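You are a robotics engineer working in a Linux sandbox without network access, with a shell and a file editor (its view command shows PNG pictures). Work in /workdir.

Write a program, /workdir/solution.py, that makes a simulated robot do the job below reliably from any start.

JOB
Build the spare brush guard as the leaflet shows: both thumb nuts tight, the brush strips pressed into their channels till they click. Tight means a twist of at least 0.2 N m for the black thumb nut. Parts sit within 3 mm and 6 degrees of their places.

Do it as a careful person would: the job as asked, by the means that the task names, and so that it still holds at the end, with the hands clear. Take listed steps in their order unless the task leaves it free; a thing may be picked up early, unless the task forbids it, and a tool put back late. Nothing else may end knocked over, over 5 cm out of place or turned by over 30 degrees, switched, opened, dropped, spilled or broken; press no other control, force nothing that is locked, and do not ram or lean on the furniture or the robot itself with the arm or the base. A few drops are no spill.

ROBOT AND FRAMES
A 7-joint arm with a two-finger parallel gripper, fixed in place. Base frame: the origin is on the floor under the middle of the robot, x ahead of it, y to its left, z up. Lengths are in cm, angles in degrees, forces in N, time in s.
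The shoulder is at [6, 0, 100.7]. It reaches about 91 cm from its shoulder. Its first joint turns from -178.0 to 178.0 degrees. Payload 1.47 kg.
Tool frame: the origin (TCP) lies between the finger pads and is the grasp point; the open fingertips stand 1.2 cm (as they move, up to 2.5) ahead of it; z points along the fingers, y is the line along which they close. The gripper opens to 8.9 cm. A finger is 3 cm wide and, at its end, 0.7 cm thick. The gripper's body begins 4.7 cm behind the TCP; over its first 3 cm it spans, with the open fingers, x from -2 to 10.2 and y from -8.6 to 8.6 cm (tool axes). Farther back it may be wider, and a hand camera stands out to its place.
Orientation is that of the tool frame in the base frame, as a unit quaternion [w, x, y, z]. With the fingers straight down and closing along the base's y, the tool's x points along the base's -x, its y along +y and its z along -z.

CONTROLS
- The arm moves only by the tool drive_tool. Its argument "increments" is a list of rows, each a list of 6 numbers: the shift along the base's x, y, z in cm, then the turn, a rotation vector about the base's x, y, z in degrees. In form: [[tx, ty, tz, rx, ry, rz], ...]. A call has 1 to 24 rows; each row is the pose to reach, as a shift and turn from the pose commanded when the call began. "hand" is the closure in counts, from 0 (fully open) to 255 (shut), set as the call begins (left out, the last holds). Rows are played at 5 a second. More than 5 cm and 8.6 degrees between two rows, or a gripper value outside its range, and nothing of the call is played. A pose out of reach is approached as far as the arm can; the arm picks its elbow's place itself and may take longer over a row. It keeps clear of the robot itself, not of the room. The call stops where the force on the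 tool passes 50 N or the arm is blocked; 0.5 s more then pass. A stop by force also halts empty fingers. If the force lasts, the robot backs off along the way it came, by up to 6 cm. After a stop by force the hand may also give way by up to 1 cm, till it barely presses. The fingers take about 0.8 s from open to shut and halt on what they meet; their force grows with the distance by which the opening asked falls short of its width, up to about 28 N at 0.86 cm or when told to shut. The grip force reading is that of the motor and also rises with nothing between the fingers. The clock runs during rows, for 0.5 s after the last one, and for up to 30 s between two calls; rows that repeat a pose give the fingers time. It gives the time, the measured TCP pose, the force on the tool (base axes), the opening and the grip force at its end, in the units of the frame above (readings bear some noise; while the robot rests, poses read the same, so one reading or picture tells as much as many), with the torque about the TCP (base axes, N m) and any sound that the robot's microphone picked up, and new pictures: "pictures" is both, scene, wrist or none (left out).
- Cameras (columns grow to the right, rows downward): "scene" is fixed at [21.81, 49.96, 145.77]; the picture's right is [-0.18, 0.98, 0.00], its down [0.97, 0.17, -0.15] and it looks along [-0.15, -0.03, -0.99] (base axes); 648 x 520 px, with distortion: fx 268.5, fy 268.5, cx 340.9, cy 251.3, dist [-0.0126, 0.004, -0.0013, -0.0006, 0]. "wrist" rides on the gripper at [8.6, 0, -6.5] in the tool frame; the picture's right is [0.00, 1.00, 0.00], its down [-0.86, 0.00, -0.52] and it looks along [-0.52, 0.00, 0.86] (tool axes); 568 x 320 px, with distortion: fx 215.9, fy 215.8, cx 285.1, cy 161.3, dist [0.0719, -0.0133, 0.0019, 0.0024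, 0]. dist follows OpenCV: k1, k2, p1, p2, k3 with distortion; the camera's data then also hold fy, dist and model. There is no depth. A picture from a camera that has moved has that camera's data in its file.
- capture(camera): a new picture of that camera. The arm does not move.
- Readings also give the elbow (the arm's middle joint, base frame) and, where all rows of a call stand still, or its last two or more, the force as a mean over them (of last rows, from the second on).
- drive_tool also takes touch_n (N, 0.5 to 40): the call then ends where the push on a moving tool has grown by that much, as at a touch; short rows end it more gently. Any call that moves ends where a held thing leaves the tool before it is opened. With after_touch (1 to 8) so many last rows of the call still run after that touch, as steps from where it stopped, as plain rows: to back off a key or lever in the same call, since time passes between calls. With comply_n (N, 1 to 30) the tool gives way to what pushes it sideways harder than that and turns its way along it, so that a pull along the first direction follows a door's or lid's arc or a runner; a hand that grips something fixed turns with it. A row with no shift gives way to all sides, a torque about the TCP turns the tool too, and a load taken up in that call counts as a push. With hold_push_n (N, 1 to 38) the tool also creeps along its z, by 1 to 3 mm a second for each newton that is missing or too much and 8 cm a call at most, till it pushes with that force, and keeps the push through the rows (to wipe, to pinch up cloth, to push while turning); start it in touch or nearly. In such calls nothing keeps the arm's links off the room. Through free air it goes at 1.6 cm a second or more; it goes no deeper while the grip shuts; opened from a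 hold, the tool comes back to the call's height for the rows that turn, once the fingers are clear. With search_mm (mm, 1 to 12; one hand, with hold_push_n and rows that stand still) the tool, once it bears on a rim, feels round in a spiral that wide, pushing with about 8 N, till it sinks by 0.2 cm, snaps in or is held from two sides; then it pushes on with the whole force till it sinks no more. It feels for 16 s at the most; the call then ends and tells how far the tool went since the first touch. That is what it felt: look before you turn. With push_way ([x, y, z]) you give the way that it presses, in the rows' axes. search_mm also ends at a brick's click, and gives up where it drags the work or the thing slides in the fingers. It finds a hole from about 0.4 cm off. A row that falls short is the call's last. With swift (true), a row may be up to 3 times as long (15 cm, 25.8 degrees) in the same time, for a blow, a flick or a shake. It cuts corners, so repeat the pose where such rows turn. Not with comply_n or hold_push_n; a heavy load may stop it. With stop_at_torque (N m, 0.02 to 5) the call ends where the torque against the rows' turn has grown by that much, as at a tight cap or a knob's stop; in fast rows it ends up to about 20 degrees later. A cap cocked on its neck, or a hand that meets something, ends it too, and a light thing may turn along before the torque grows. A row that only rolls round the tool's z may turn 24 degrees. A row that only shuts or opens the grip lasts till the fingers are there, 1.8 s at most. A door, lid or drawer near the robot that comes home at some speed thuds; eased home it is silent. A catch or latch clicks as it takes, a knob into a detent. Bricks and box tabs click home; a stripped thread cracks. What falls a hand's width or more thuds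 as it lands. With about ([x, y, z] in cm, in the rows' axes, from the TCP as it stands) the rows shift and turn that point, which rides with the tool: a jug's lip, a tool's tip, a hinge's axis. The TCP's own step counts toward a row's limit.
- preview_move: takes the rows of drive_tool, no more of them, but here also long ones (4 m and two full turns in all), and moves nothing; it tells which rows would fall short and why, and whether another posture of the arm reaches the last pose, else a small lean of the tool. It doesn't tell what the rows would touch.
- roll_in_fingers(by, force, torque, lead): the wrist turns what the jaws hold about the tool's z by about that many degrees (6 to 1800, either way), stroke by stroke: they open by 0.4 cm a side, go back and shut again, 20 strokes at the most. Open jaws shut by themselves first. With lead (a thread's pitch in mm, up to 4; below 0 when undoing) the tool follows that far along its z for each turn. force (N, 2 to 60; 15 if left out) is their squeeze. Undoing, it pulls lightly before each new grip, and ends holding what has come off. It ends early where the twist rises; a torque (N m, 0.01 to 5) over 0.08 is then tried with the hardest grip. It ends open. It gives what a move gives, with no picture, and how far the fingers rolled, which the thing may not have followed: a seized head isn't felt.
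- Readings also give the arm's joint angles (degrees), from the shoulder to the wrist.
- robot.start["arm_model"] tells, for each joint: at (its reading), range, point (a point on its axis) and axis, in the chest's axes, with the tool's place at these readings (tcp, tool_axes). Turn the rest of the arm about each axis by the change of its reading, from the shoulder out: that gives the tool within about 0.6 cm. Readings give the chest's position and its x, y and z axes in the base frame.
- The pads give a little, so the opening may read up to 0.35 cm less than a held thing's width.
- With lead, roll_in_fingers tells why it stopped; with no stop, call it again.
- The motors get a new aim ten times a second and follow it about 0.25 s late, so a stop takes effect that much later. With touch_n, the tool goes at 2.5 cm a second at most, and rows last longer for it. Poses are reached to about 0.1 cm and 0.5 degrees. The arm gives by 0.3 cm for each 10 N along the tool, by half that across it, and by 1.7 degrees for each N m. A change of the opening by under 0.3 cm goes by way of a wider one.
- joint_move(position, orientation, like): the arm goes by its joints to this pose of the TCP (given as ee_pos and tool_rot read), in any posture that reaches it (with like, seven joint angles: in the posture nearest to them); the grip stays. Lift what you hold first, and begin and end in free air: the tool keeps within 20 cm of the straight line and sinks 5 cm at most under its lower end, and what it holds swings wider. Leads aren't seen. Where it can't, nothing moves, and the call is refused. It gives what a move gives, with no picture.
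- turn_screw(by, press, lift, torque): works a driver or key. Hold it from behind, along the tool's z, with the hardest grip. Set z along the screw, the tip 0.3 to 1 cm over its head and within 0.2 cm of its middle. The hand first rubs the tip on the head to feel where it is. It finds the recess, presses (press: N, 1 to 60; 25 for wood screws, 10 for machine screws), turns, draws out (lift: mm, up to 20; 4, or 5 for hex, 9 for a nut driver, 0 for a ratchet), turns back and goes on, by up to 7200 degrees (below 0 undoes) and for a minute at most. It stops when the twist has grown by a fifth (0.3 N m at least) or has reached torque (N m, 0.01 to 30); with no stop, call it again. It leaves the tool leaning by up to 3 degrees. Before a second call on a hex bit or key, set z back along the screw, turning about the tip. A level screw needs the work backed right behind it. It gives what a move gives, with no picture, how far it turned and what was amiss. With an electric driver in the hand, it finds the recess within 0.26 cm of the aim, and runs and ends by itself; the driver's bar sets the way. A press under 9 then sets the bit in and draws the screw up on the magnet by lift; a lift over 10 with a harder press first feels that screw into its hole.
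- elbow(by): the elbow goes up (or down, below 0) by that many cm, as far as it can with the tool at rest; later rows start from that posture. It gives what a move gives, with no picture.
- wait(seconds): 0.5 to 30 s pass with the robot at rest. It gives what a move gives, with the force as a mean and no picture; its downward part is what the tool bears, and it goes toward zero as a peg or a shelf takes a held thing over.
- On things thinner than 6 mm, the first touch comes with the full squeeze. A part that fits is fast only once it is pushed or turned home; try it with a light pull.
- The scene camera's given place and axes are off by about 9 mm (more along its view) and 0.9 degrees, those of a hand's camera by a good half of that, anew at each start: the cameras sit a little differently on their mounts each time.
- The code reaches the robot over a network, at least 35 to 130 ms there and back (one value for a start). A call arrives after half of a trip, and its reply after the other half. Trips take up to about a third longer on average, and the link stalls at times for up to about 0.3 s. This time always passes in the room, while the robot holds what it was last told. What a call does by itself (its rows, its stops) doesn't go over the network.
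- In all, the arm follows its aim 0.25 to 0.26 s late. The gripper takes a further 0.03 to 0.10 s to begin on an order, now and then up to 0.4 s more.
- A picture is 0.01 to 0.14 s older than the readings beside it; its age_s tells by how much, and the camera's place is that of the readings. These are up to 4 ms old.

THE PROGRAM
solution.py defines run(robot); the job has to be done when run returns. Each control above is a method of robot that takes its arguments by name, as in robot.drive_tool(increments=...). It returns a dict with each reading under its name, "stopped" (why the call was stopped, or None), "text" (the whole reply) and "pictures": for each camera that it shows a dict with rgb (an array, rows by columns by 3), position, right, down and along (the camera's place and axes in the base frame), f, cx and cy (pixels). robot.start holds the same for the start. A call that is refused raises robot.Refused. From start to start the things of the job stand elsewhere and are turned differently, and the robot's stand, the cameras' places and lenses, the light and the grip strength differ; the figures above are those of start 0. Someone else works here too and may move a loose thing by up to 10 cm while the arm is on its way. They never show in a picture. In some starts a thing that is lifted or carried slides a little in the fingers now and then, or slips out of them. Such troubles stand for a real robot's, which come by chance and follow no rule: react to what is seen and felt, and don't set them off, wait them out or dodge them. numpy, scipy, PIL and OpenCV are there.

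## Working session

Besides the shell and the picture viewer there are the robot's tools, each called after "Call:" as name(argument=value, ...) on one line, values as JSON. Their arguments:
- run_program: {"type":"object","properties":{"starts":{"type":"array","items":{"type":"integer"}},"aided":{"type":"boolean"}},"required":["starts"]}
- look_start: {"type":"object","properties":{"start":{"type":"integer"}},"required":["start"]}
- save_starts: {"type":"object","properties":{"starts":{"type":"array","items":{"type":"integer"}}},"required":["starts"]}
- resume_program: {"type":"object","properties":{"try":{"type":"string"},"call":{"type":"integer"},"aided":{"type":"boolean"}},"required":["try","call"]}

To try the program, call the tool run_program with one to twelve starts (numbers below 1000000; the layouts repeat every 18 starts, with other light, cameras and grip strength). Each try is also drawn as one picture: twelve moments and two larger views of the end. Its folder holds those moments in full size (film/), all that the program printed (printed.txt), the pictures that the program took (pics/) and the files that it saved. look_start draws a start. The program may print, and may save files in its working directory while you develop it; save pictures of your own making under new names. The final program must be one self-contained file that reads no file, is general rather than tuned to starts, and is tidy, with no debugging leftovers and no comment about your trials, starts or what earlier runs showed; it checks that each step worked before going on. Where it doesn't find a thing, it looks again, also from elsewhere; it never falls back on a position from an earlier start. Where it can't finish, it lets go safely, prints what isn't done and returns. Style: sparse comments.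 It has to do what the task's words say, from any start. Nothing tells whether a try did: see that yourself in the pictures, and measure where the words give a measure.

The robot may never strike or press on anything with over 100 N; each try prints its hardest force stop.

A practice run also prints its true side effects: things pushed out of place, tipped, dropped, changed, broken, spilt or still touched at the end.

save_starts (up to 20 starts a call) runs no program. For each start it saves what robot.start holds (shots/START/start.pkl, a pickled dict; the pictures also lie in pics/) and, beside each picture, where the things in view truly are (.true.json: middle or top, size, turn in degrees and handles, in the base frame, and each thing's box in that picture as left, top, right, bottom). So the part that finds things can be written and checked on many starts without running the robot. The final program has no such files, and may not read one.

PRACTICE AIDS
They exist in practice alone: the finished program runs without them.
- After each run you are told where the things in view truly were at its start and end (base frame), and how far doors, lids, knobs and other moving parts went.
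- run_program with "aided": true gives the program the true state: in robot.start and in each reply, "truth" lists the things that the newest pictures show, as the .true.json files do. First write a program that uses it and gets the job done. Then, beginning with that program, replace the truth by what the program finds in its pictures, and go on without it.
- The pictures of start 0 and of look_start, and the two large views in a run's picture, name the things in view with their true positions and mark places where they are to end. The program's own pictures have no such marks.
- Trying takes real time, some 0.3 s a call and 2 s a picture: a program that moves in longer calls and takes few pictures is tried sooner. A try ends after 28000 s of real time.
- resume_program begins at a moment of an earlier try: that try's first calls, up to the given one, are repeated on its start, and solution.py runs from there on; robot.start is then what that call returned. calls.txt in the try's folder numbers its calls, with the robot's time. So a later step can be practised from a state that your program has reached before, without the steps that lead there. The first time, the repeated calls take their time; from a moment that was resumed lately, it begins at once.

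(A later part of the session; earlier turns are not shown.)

View /workdir/pics/ov_s0.png

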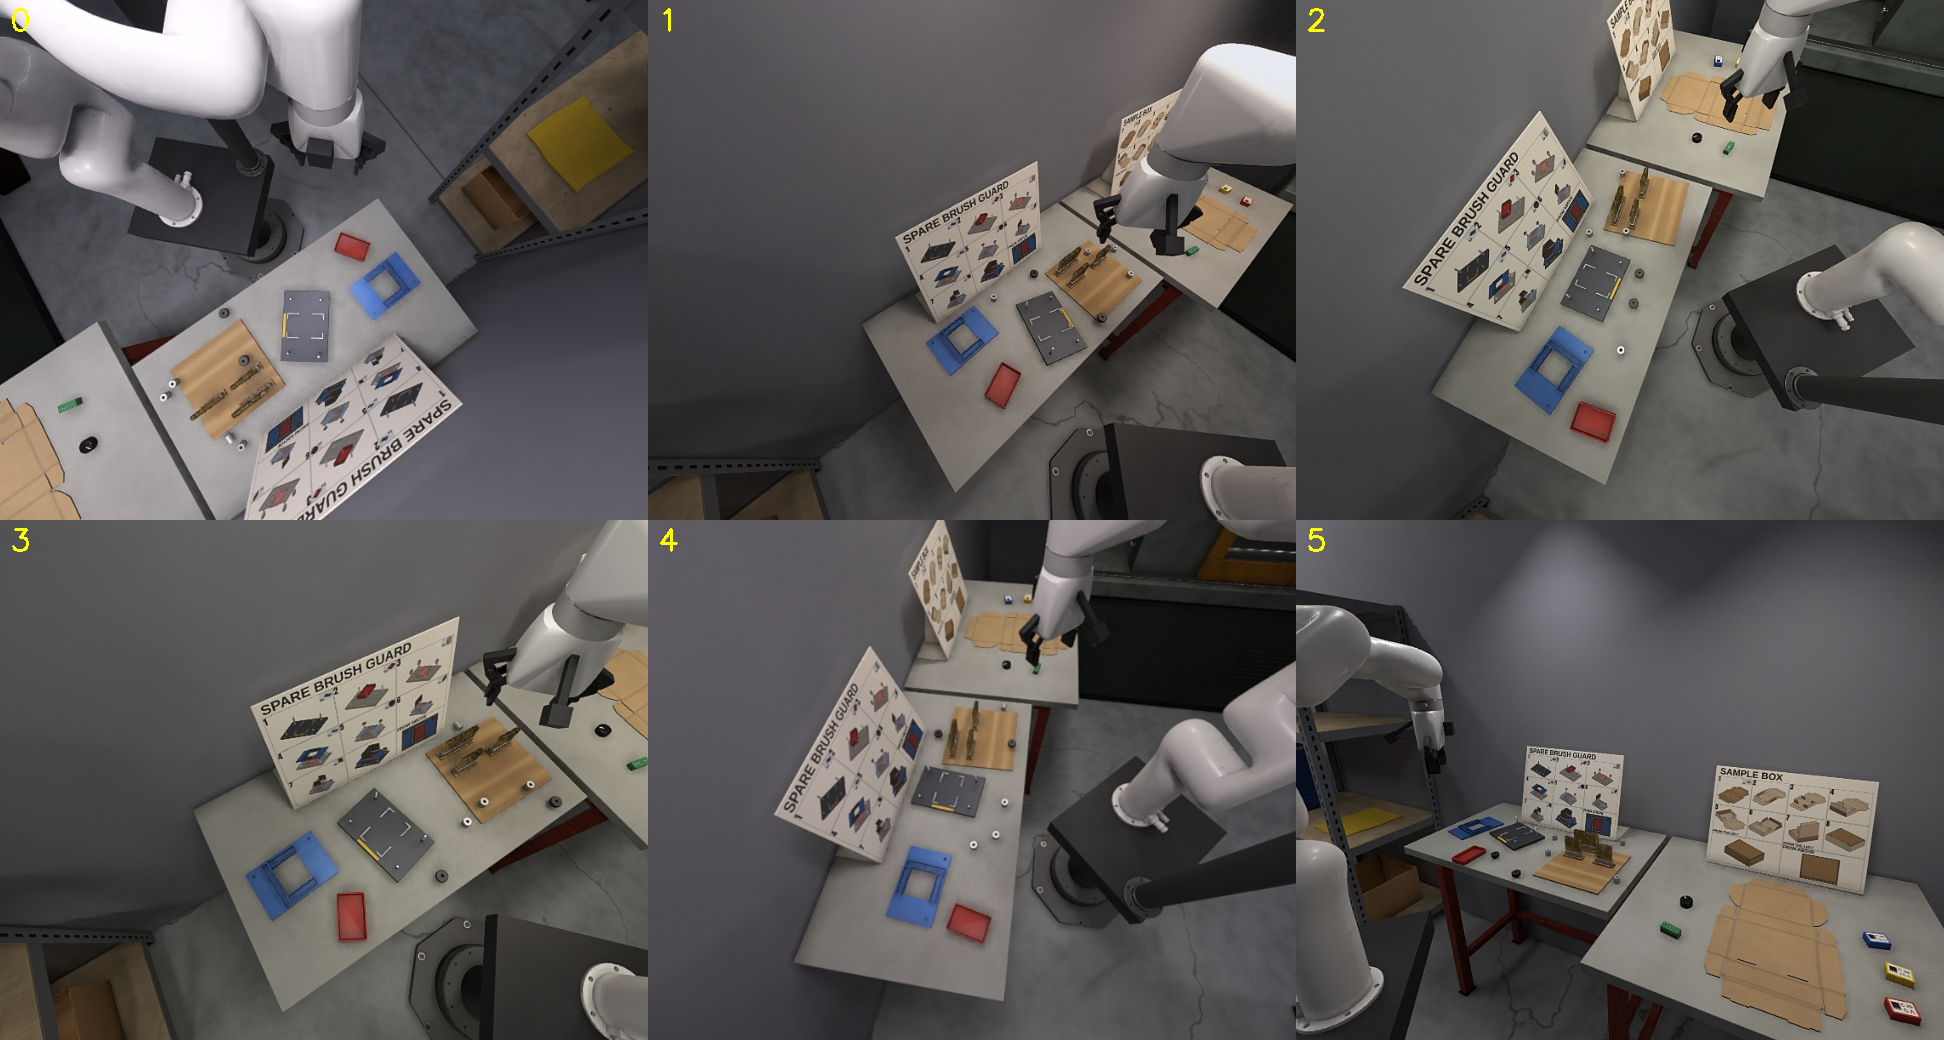

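View /workdir/pics/ov_s1.png

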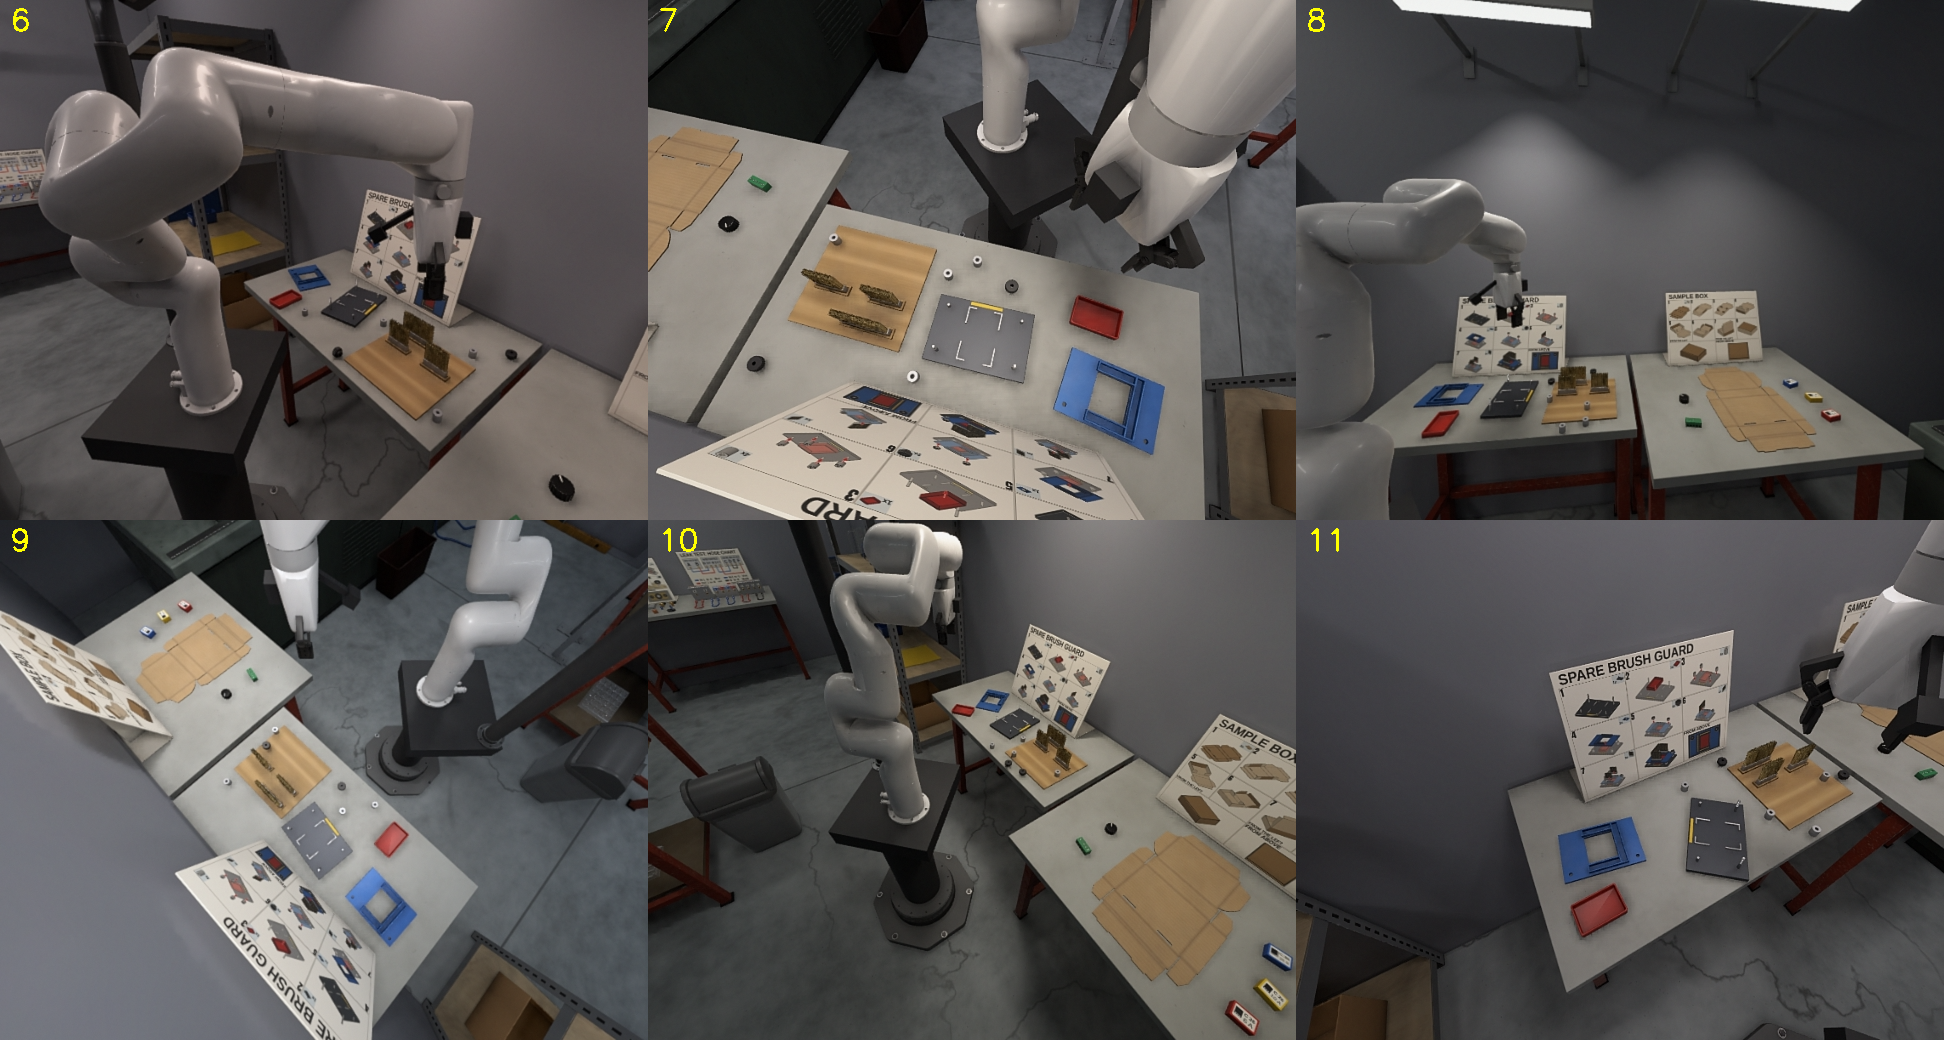

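View /workdir/pics/ov_w.png

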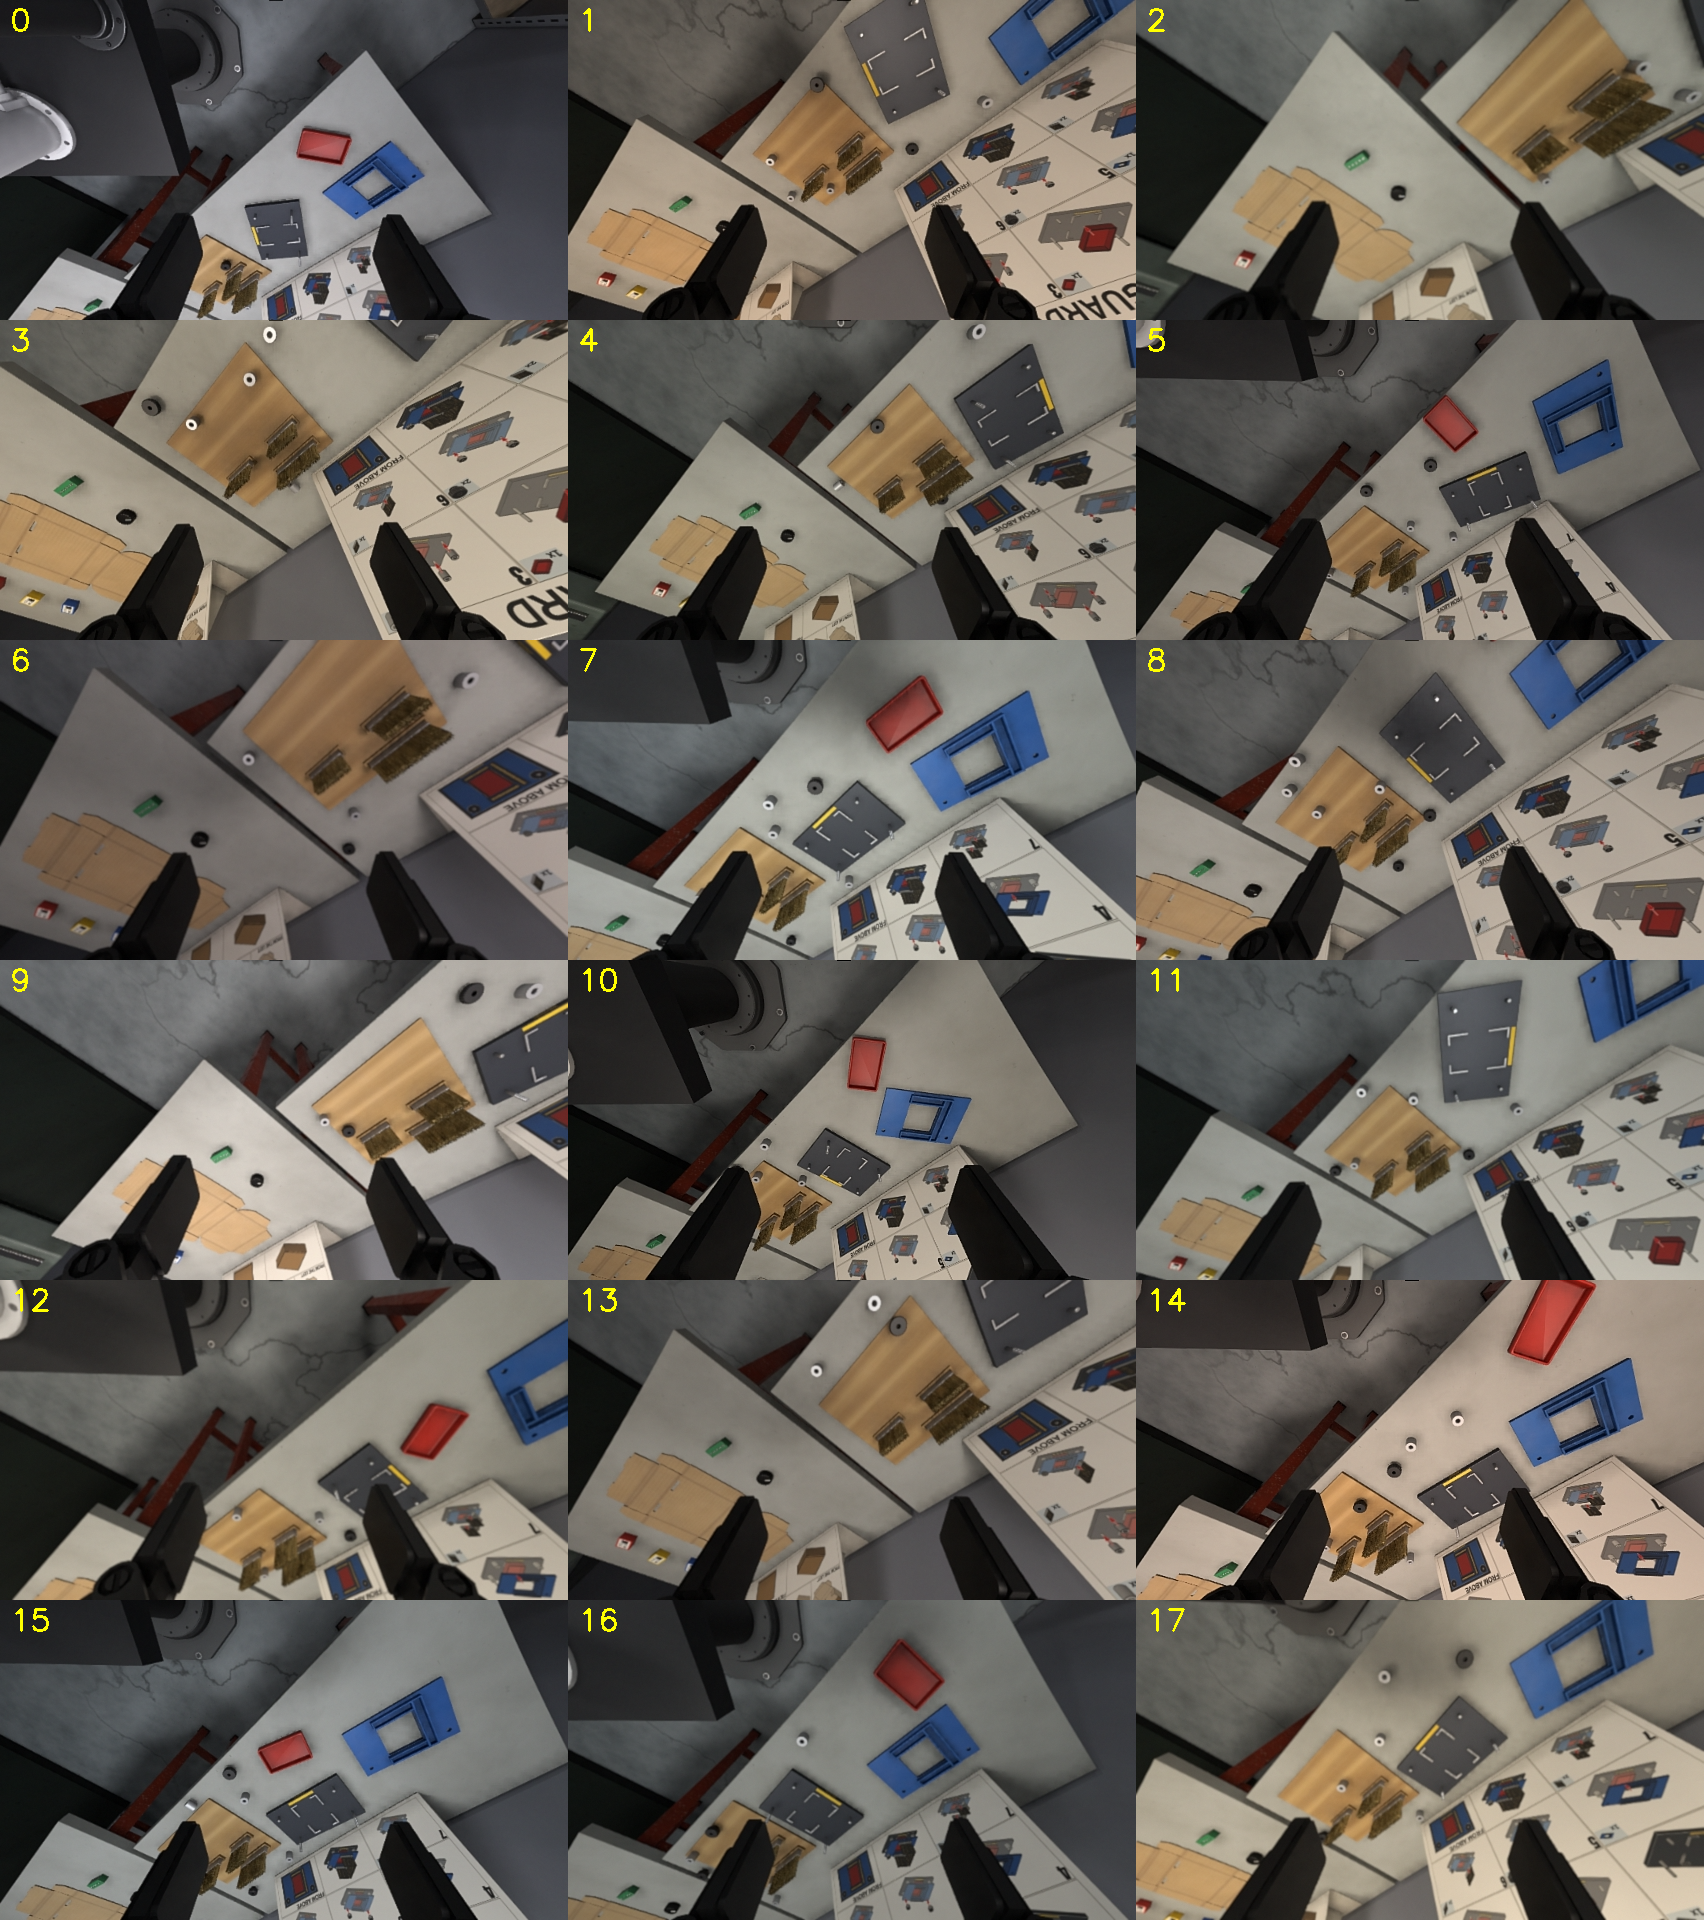

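```bash
cd /workdir; mkdir -p dev; cat > dev/base.py <<'E'
import numpy as np, cv2, pickle
from scipy.spatial.transform import Rotation as Rot

def quat_R(q): return Rot.from_quat([q[1],q[2],q[3],q[0]]).as_matrix()
def down(yaw, lean=0.0):
    """tool x along heading yaw; lean>0 tips tool z toward -x (the way the camera looks)"""
    a=np.radians(yaw); x=np.array([np.cos(a),np.sin(a),0]); z=np.array([0,0,-1.]); y=np.cross(z,x)
    return np.c_[x,y,z]@Rot.from_euler('y',-lean,degrees=True).as_matrix()
CAM=np.array([8.6,0,-6.5]); ALONG=np.array([-0.5165,0,0.8563])
class Arm:
    def __init__(s,robot):
        s.r=robot; s.take(robot.start)
    def take(s,o):
        s.o=o; s.p=np.array(o['ee_pos'],float); s.R=quat_R(o['tool_rot']); return o
    def go(s,p=None,R=None,step=4.5,turn=8.0,hold=0,**kw):
        p=s.p if p is None else np.array(p,float); R=s.R if R is None else R
        pics=kw.pop('pictures',None)
        while True:
            d=p-s.p; w=Rot.from_matrix(R@s.R.T).as_rotvec(degrees=True)
            n=max(1,int(np.ceil(max(np.linalg.norm(d)/step,np.linalg.norm(w)/turn))))
            rows=[list(np.r_[d,w]*min(1,(i+1)/n)) for i in range(min(n+hold,24))]
            k=dict(kw)
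            if n<=24 and pics: k['pictures']=pics
            o=s.take(s.r.drive_tool(increments=[[float(v) for v in r] for r in rows],**k))
            if n<=24 or o['stopped']: return o
    def look(s,target,dist,R,**kw):
        return s.go(np.array(target)-R@(CAM+ALONG*dist),R,hold=1,pictures='wrist',**kw)
E
cat dev/base.py > solution.py; cat >> solution.py <<'E'
def run(robot):
    a=Arm(robot)
    print([m for m in dir(robot) if not m.startswith('_')])
    c=np.array([54.3,55.7,88.7]); u=np.array([np.cos(np.radians(-44)),np.sin(np.radians(-44)),0]); v=np.array([-u[1],u[0],0])
    up=np.array([0,0,1.])*np.cos(0.2)+v*np.sin(0.2)
    c=c-v*3
    o=a.go([32,30,105],down(226)); print(o['text'])
    R=down(226,40)
    o=a.look(c,26,R); print(o['text'])
    for j in (1,0,-1):
        for i in (-1,0,1):
            o=a.look(c+u*13.3*i+up*(8.3*j-1.5+(1 if j<0 else 0)),17,R if j>=0 else down(226,25)); print(i,j,o['stopped'],o['ee_pos'],o['ft_force'],o['joint angles'])
    o=a.go([32,30,100],down(226)); print(o['text'])
    print(o.keys())
E
```

```text
(no output)
```

Call:
run_program(starts=[1], aided=true)

```text
start 1: the program ran to its end; ended at 22 s after 12 calls; force stops 0; side effects: none; picture: runs/003_start1/film.png
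truly, at the start (base frame, cm): guard foot plate middle [37.7, 35.2, 76.6], turned 28.0 degrees; catch pan middle [21.5, 46.8, 74.8], turned 66.0 degrees; spacer sleeve middle [66.8, 12.5, 75.0], turned 58.0 degrees; spacer sleeve middle [44.3, 51.1, 75.0], turned -157.0 degrees; spacer sleeve middle [64.0, 22.0, 75.6], turned -174.0 degrees; spacer sleeve middle [56.3, 9.9, 75.6], turned 86.0 degrees; brush carrier middle [31.9, 58.3, 74.7], turned -43.0 degrees; black thumb nut middle [40.9, 20.9, 75.4], turned 79.0 degrees; black thumb nut middle [53.9, 39.5, 74.8], turned -135.0 degrees; long brush strip middle [57.9, 29.2, 77.9], turned -135.0 degrees; short brush strip middle [53.1, 26.5, 77.9], turned -45.0 degrees; short brush strip middle [60.9, 18.8, 77.9], turned -45.0 degrees; brush board middle [55.2, 20.9, 74.6], turned -45.0 degrees; guard leaflet middle [54.3, 55.7, 88.7], turned -44.0 degrees
truly, at the end (base frame, cm): guard foot plate middle [37.7, 35.2, 76.6], turned 28.0 degrees; catch pan middle [21.5, 46.8, 74.8], turned 66.0 degrees; spacer sleeve middle [66.8, 12.5, 75.0], turned 58.0 degrees; spacer sleeve middle [44.3, 51.1, 75.0], turned -157.0 degrees; spacer sleeve middle [64.0, 22.0, 75.6], turned -174.0 degrees; spacer sleeve middle [56.3, 9.9, 75.6], turned 86.0 degrees; brush carrier middle [31.9, 58.3, 74.7], turned -43.0 degrees; black thumb nut middle [40.9, 20.9, 75.4], turned 79.0 degrees; black thumb nut middle [53.9, 39.5, 74.8], turned -135.0 degrees; long brush strip middle [57.9, 29.2, 77.9], turned -135.0 degrees; short brush strip middle [53.1, 26.5, 77.9], turned -45.0 degrees; short brush strip middle [60.9, 18.8, 77.9], turned -45.0 degrees; guard leaflet middle [54.3, 55.7, 88.7], turned -44.0 degrees; brush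 board middle [55.2, 20.9, 74.6], turned -45.0 degrees
['Refused', 'start']
time: 1.8
ee_pos: [31.8, 29.91, 104.95]
tool_rot: [0.001, -0.392, 0.92, -0.002]
ft_force: [-1.1, -0.1, 0.1]
moment: [-0.01, 0.01, -0.03]
finger_gap: 8.85
gripper_force: 0.0
joint angles: [55.8, -16.4, -5.6, 120.1, -1.9, 76.3, -175.3]
elbow: [4.6, -2.92, 130.41]
joints allow a turn about the tool's z of: [360.0, 0.0]
chest position: [0.01, 0.0, 100.68]
chest axes: [[1.0, 0.0, 0.0], [0.0, 1.0, 0.0], [0.0, 0.0, 1.0]]
time: 3.6
ee_pos: [42.77, 43.84, 97.43]
tool_rot: [0.313, -0.365, 0.866, 0.134]
ft_force: [-0.5, -0.2, 0.1]
moment: [0.01, 0.0, 0.02]
finger_gap: 8.85
gripper_force: 0.1
joint angles: [52.8, 0.9, -4.0, 133.0, -14.8, 6.5, -162.8]
elbow: [9.81, 4.11, 129.81]
joints allow a turn about the tool's z of: [340.0, -10.0]
chest position: [0.01, 0.0, 100.68]
chest axes: [[1.0, 0.0, 0.0], [0.0, 1.0, 0.0], [0.0, 0.0, 1.0]]
-1 1 None [39.96, 59.29, 101.66] [-0.1, 0.2, 0.4] [60.7, 17.3, 0.4, 103.0, -25.6, 22.4, -144.8]
0 1 None [49.25, 51.24, 101.44] [0.2, -0.7, 0.1] [47.0, 14.6, 3.0, 108.5, -10.2, 17.0, -167.9]
1 1 None [59.28, 41.71, 101.36] [0.4, 0.7, 0.1] [-2.0, 21.2, 42.5, 105.9, -18.9, 19.4, -176.5]
-1 0 None [38.67, 58.63, 93.42] [0.1, 0.5, 0.3] [35.8, 24.9, 27.3, 106.4, -61.4, 20.8, -116.2]
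0 0 None [48.24, 49.38, 93.13] [-0.3, 0.7, -0.1] [17.7, 22.1, 30.1, 113.9, -53.5, 10.2, -134.3]
1 0 None [57.99, 40.03, 93.41] [0.6, -0.2, -0.5] [-6.9, 27.3, 43.6, 113.4, -41.8, 9.4, -159.9]
-1 -1 None [38.92, 59.18, 87.04] [0.2, 0.5, -0.4] [32.6, 37.4, 35.3, 96.2, -48.2, 35.1, -132.2]
0 -1 None [48.34, 49.56, 87.39] [0.3, 0.8, 0.2] [14.6, 33.4, 38.9, 104.4, -42.8, 29.0, -147.3]
1 -1 None [58.36, 40.03, 87.4] [0.6, -0.5, -0.6] [-1.3, 36.4, 42.7, 102.7, -37.8, 28.5, -165.5]
time: 21.5
ee_pos: [32.28, 30.68, 99.83]
tool_rot: [0.005, -0.391, 0.92, 0.002]
ft_force: [0.2, -0.7, 0.2]
moment: [0.03, 0.02, -0.02]
finger_gap: 8.85
gripper_force: 0.0
joint angles: [-68.5, 25.8, 126.5, 125.8, -21.9, 71.1, -157.9]
elbow: [13.49, -7.68, 128.35]
joints allow a turn about the tool's z of: [350.0, -50.0]
chest position: [0.01, 0.0, 100.68]
chest axes: [[1.0, 0.0, 0.0], [0.0, 1.0, 0.0], [0.0, 0.0, 1.0]]
dict_keys(['stopped', 'text', 'time', 'ee_pos', 'tool_rot', 'ft_force', 'moment', 'finger_gap', 'gripper_force', 'joint angles', 'elbow', "joints allow a turn about the tool's z of", 'chest position', 'chest axes', 'truth', 'pictures'])
```

```bash
cd /workdir; ls runs/003_start1 runs/003_start1/pics; cat runs/003_start1/calls.txt | cut -c1-200; python3 -c "
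import cv2,glob,numpy as np
f=sorted(glob.glob('runs/003_start1/pics/*wrist.png'));print(f)
I=[cv2.imread(x)[::-1,::-1] for x in f]
cv2.imwrite('pics/leaf_all.png',cv2.resize(I[-10],None,fx=2.5,fy=2.5,interpolation=cv2.INTER_CUBIC))
P=[cv2.resize(x[60:260,150:420],None,fx=2.4,fy=2.4,interpolation=cv2.INTER_CUBIC) for x in I[-9:]]
cv2.imwrite('pics/leaf_p.png',np.vstack([np.hstack(P[j*3:j*3+3]) for j in range(3)]))
"
```

```text
runs/003_start1:
calls.txt
film
film.png
pics
printed.txt
solution.py

runs/003_start1/pics:
000_scene.json
000_scene.png
000_wrist.json
000_wrist.png
002_wrist.json
002_wrist.png
003_wrist.json
003_wrist.png
005_wrist.json
005_wrist.png
006_wrist.json
006_wrist.png
007_wrist.json
007_wrist.png
009_wrist.json
009_wrist.png
010_wrist.json
010_wrist.png
011_wrist.json
011_wrist.png
013_wrist.json
013_wrist.png
014_wrist.json
014_wrist.png
1 1.8 s drive_tool
2 3.6 s drive_tool
3 5.4 s drive_tool
4 6.9 s drive_tool
5 8.7 s drive_tool
6 10.9 s drive_tool
7 12.4 s drive_tool
8 14.0 s drive_tool
9 16.4 s drive_tool
10 18.0 s drive_tool
11 19.4 s drive_tool
12 21.5 s drive_tool
['runs/003_start1/pics/000_wrist.png', 'runs/003_start1/pics/002_wrist.png', 'runs/003_start1/pics/003_wrist.png', 'runs/003_start1/pics/005_wrist.png', 'runs/003_start1/pics/006_wrist.png', 'runs/003_start1/pics/007_wrist.png', 'runs/003_start1/pics/009_wrist.png', 'runs/003_start1/pics/010_wrist.png', 'runs/003_start1/pics/011_wrist.png', 'runs/003_start1/pics/013_wrist.png', 'runs/003_start1/pics/014_wrist.png']
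```

View /workdir/pics/leaf_p.png

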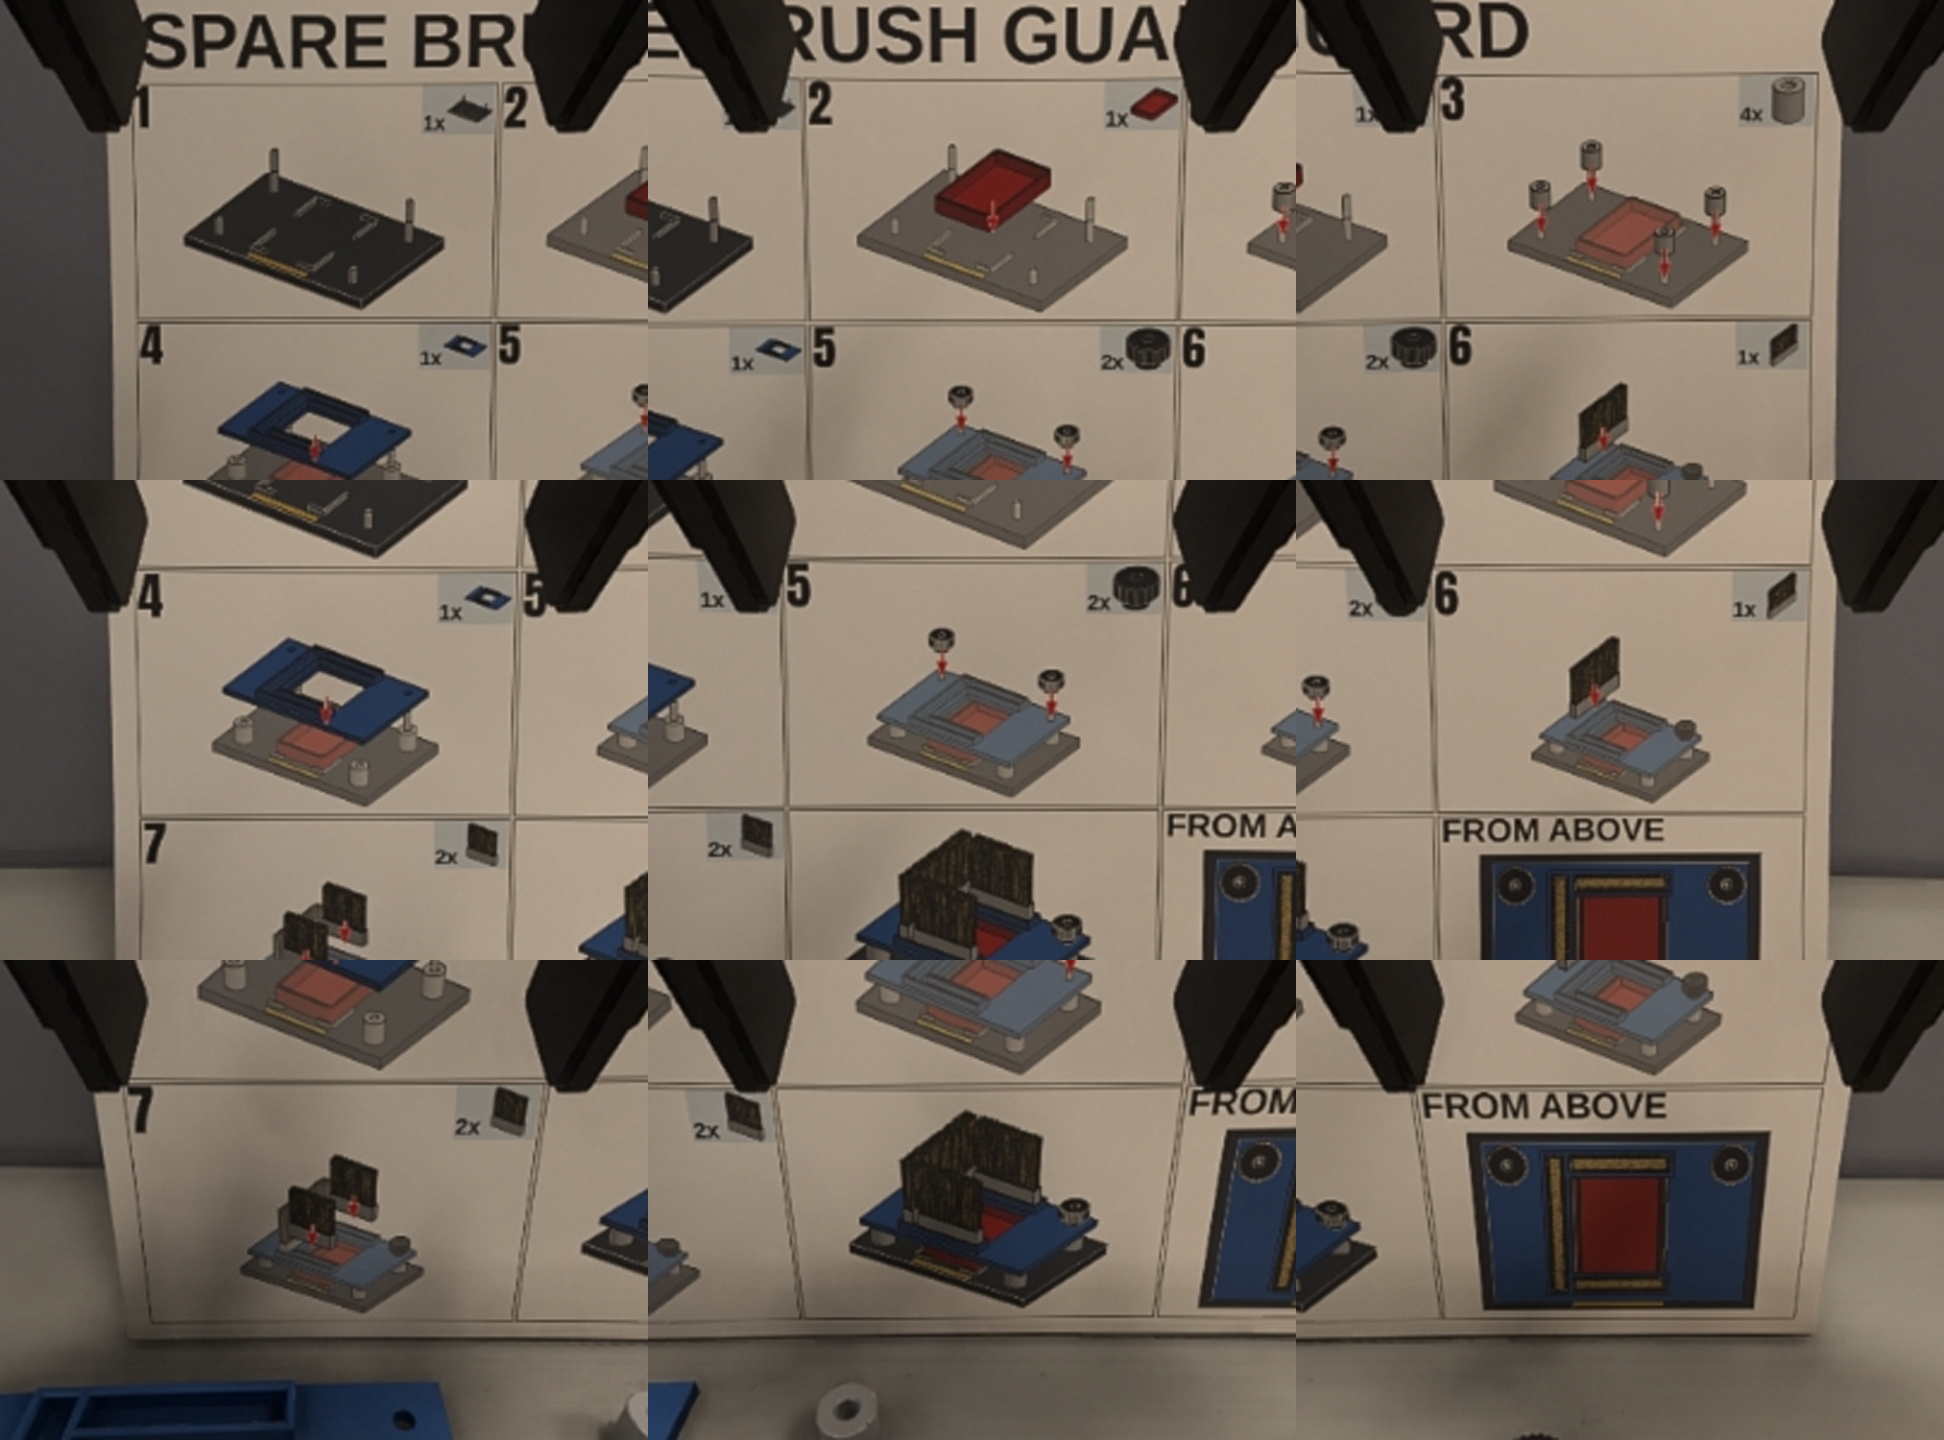

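```bash
cd /workdir; cat dev/base.py > solution.py; cat >> solution.py <<'E'
def run(robot):
    a=Arm(robot); L=[]
    def shot(tag,t,dist,yaw,lean):
        o=a.look(t,dist,down(yaw,lean)); print(tag,yaw,lean,o['stopped'],o['ee_pos'],o['ft_force'],o['joint angles'])
        o=robot.capture(camera='wrist'); o['tag']=tag; L.append(o)
    a.go([35,30,95],down(135))
    P=[37.7,35.2,75]
    for yaw,lean,d in ((135,0,24),(135,-31,19),(90,0,22),(45,-31,19),(0,0,22),(-45,-20,20),(-90,0,21),(-90,25,22),(-45,0,21)):
        shot('plate',P,d,yaw,lean)
    C=[31.9,58.3,74.5]
    for yaw,lean,d in ((-45,0,20),(-45,-31,17),(-90,0,18),(-90,25,18),(-90,-20,17)):
        shot('carrier',np.array(C)-[2,2,0],d,yaw,lean)
    C=[21.5,46.8,74.5]
    for yaw,lean,d in ((-45,0,17),(-45,-31,16),(-60,25,17)):
        shot('pan',C,d,yaw,lean)
    a.go([35,25,90],down(-90))
    C=[40.9,20.9,75.4]
    for yaw,lean,d in ((-90,0,13),(-90,-31,14),(-110,45,13.5)):
        shot('nut',C,d,yaw,lean)
    a.go([45,15,90],down(-90))
    C=[56.3,9.9,75.6]
    for yaw,lean,d in ((-120,0,13),(-120,-31,14.5),(-135,45,13.5)):
        shot('sleeve',C,d,yaw,lean)
    a.go([45,15,90],down(-135))
    C=[53.1,26.5,77]
    for yaw,lean,d in ((-135,45,15),(-135,20,17),(-135,-31,19),(-45,-31,19),(-45,0,20),(-45,30,26)):
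        shot('strip',C,d,yaw,lean)
    a.go([30,40,110],down(45,0))
    for h in (0,100,150,180,200,220,255):
        o=a.go(hand=h,hold=3,pictures='both'); o['tag']='hand%d'%h; L.append(o); print(h,o['finger_gap'],o['gripper_force'])
    print(L[0]['text'], L[0].keys())
    pickle.dump(L,open('obs.pkl','wb'))
E
```

```text
(no output)
```

Call:
run_program(starts=[1], aided=true)

```text
start 1: the program ran to its end; ended at 86 s after 70 calls; force stops 0; side effects: none; picture: runs/004_start1/film.png
truly, at the start (base frame, cm): guard foot plate middle [37.7, 35.2, 76.6], turned 28.0 degrees; catch pan middle [21.5, 46.8, 74.8], turned 66.0 degrees; spacer sleeve middle [66.8, 12.5, 75.0], turned 58.0 degrees; spacer sleeve middle [44.3, 51.1, 75.0], turned -157.0 degrees; spacer sleeve middle [64.0, 22.0, 75.6], turned -174.0 degrees; spacer sleeve middle [56.3, 9.9, 75.6], turned 86.0 degrees; brush carrier middle [31.9, 58.3, 74.7], turned -43.0 degrees; black thumb nut middle [40.9, 20.9, 75.4], turned 79.0 degrees; black thumb nut middle [53.9, 39.5, 74.8], turned -135.0 degrees; long brush strip middle [57.9, 29.2, 77.9], turned -135.0 degrees; short brush strip middle [53.1, 26.5, 77.9], turned -45.0 degrees; short brush strip middle [60.9, 18.8, 77.9], turned -45.0 degrees; brush board middle [55.2, 20.9, 74.6], turned -45.0 degrees; guard leaflet middle [54.3, 55.7, 88.7], turned -44.0 degrees
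truly, at the end (base frame, cm): guard foot plate middle [37.7, 35.2, 76.6], turned 28.0 degrees; catch pan middle [21.5, 46.8, 74.8], turned 66.0 degrees; spacer sleeve middle [66.8, 12.5, 75.0], turned 58.0 degrees; spacer sleeve middle [44.3, 51.1, 75.0], turned -157.0 degrees; spacer sleeve middle [64.0, 22.0, 75.6], turned -174.0 degrees; spacer sleeve middle [56.3, 9.9, 75.6], turned 86.0 degrees; brush carrier middle [31.9, 58.3, 74.7], turned -43.0 degrees; black thumb nut middle [40.9, 20.9, 75.4], turned 79.0 degrees; black thumb nut middle [53.9, 39.5, 74.8], turned -135.0 degrees; long brush strip middle [57.9, 29.2, 77.9], turned -135.0 degrees; short brush strip middle [53.1, 26.5, 77.9], turned -45.0 degrees; short brush strip middle [60.9, 18.8, 77.9], turned -45.0 degrees; guard leaflet middle [54.3, 55.7, 88.7], turned -44.0 degrees
truly, parts that move: sample box left side turns from 90 (shut) to 0 (open) degrees: 0 at the start, 0 to 0 on the way, 0 at the end; sample box left front ear turns from 90 (shut) to 0 (open) degrees: -0 at the start, -0 to -0 on the way, -0 at the end
-0.3, -0.5] [0.1, 8.2, 46.5, 128.2, -8.2, 46.3, 142.1]
plate -90 25 None [37.65, 27.48, 84.99] [0.2, 0.4, -0.4] [-5.7, -5.5, 41.3, 146.9, 49.4, 31.8, 84.2]
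plate -45 0 None [39.32, 33.66, 86.71] [0.4, 0.7, 0.2] [2.3, 11.1, 44.1, 124.6, -10.0, 47.7, 97.5]
carrier -45 0 None [31.11, 54.91, 85.1] [0.3, -0.2, -0.4] [35.5, 39.0, 38.6, 90.6, -26.8, 60.3, 126.5]
carrier -45 -31 None [27.04, 59.24, 81.17] [-0.3, -0.4, 0.2] [68.8, 60.5, 23.0, 54.2, -43.4, 91.2, 137.8]
carrier -90 0 None [29.88, 55.54, 83.57] [-0.6, -0.5, -0.2] [42.1, 37.9, 31.2, 91.8, -22.6, 56.6, 170.5]
carrier -90 25 None [29.82, 51.91, 82.3] [0.3, 0.3, 0.1] [25.8, 25.9, 37.0, 125.2, -9.3, 12.4, 155.5]
carrier -90 -20 None [29.91, 58.92, 82.19] [-1.0, -0.3, 0.1] [65.5, 68.8, 16.9, 32.6, -21.0, 99.0, 164.8]
pan -45 0 None [21.72, 46.61, 82.6] [0.2, 0.2, 0.9] [35.4, 19.4, 37.4, 122.0, -17.5, 43.7, 129.1]
pan -45 -31 None [18.7, 49.87, 80.32] [-0.1, 0.3, -0.1] [64.2, 38.8, 26.7, 94.7, -39.2, 78.0, 152.2]
pan -60 25 None [23.22, 43.66, 81.85] [1.0, -0.3, 0.5] [0.7, 18.1, 62.1, 140.2, 17.8, 19.1, 103.2]
nut -90 0 None [40.83, 22.67, 79.9] [0.2, 0.2, -0.5] [-26.3, 14.0, 58.3, 139.2, -21.2, 35.2, 139.1]
nut -90 -31 None [40.94, 24.85, 79.57] [-0.3, -0.3, -0.4] [7.4, 31.4, 42.6, 114.4, -41.7, 74.7, 163.5]
nut -110 45 None [40.25, 18.71, 80.15] [-0.7, -1.6, -0.2] [-75.1, 44.7, 79.7, 164.8, 4.8, -8.9, 99.8]
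sleeve -120 0 None [57.19, 11.7, 79.85] [0.8, -0.4, 0.5] [-121.6, -35.1, 130.4, 113.5, 36.0, 48.1, 108.6]
sleeve -120 -31 None [58.17, 13.23, 80.27] [-0.1, 0.1, 0.5] [-123.7, -56.7, 129.1, 81.4, 19.0, 80.6, 126.0]
sleeve -135 45 None [54.71, 8.29, 80.24] [0.3, -0.4, -0.1] [-141.2, -17.1, 143.7, 137.5, 106.3, 37.3, 45.3]
strip -135 45 None [50.48, 23.98, 82.25] [0.3, -0.5, -0.2] [-114.9, -14.3, 143.7, 136.1, 125.8, 21.3, 47.2]
strip -135 20 None [50.9, 24.29, 84.55] [0.0, 0.0, 0.8] [-107.8, -12.9, 136.7, 133.4, 39.1, 21.9, 131.5]
strip -135 -31 None [55.88, 29.37, 86.07] [-0.1, -0.3, 0.5] [-134.7, -67.1, 142.0, 35.8, 23.1, 112.3, 157.4]
strip -45 -31 None [50.29, 29.28, 85.87] [0.0, 0.4, 0.2] [-96.1, -26.2, 136.3, 114.8, -18.5, 46.6, 101.1]
strip -45 0 None [54.29, 25.21, 87.76] [0.5, -0.7, 0.4] [-123.9, -22.3, 148.2, 107.0, 14.3, 54.3, 63.1]
strip -45 30 None [61.51, 17.97, 88.09] [-0.1, 0.9, 0.1] [-150.2, -46.7, 145.2, 70.9, 44.8, 93.7, 37.2]
0 8.85 0.1
100 5.4 0.1
150 3.68 0.1
180 2.62 0.1
200 1.9 0.0
220 1.19 0.0
255 0.02 22.7
taken dict_keys(['stopped', 'text', 'taken', 'truth', 'pictures', 'tag'])
```

```bash
cd /workdir; ls runs/004_start1; python3 -c "
import cv2,pickle,numpy as np
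L=pickle.load(open('runs/004_start1/obs.pkl','rb'))
print([(i,o['tag']) for i,o in enumerate(L)])
print(L[0]['truth'][0], {k:v for k,v in L[0]['pictures']['wrist'].items() if k!='rgb'})
def im(i,s=2.2): 
    x=L[i]['pictures']['wrist']['rgb'][30:290,134:434,::-1]
    x=(255*(x/255)**0.7).astype('uint8')
    return cv2.resize(x,None,fx=s,fy=s,interpolation=cv2.INTER_CUBIC)
cv2.imwrite('pics/a.png',np.vstack([np.hstack([im(i) for i in r]) for r in ((1,7,6),(10,12,9))]))
cv2.imwrite('pics/b.png',np.vstack([np.hstack([im(i) for i in r]) for r in ((14,17,19),(22,23,25))]))
"
```

```text
calls.txt
film
film.png
obs.pkl
pics
printed.txt
solution.py
[(0, 'plate'), (1, 'plate'), (2, 'plate'), (3, 'plate'), (4, 'plate'), (5, 'plate'), (6, 'plate'), (7, 'plate'), (8, 'plate'), (9, 'carrier'), (10, 'carrier'), (11, 'carrier'), (12, 'carrier'), (13, 'carrier'), (14, 'pan'), (15, 'pan'), (16, 'pan'), (17, 'nut'), (18, 'nut'), (19, 'nut'), (20, 'sleeve'), (21, 'sleeve'), (22, 'sleeve'), (23, 'strip'), (24, 'strip'), (25, 'strip'), (26, 'strip'), (27, 'strip'), (28, 'strip'), (29, 'hand0'), (30, 'hand100'), (31, 'hand150'), (32, 'hand180'), (33, 'hand200'), (34, 'hand220'), (35, 'hand255')]
{'name': 'guard foot plate', 'centre': [37.7, 35.2, 76.6], 'size': [18.0, 12.0, 5.2], 'yaw': 28.0, 'tilt': 0, 'foot_top_z': [74.0, 79.2]} {'position': array([29.03, 43.93, 95.41]), 'right': array([0.7105, 0.7037, 0.0024]), 'down': array([ 0.6016, -0.6093,  0.5166]), 'along': array([ 0.3651, -0.3656, -0.8562]), 'f': 215.9, 'cx': 285.1, 'cy': 161.3, 'fy': 215.8, 'dist': array([ 0.0719, -0.0133,  0.0019,  0.0024,  0.    ]), 'model': 'radial', 'age_s': 0.076}
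```

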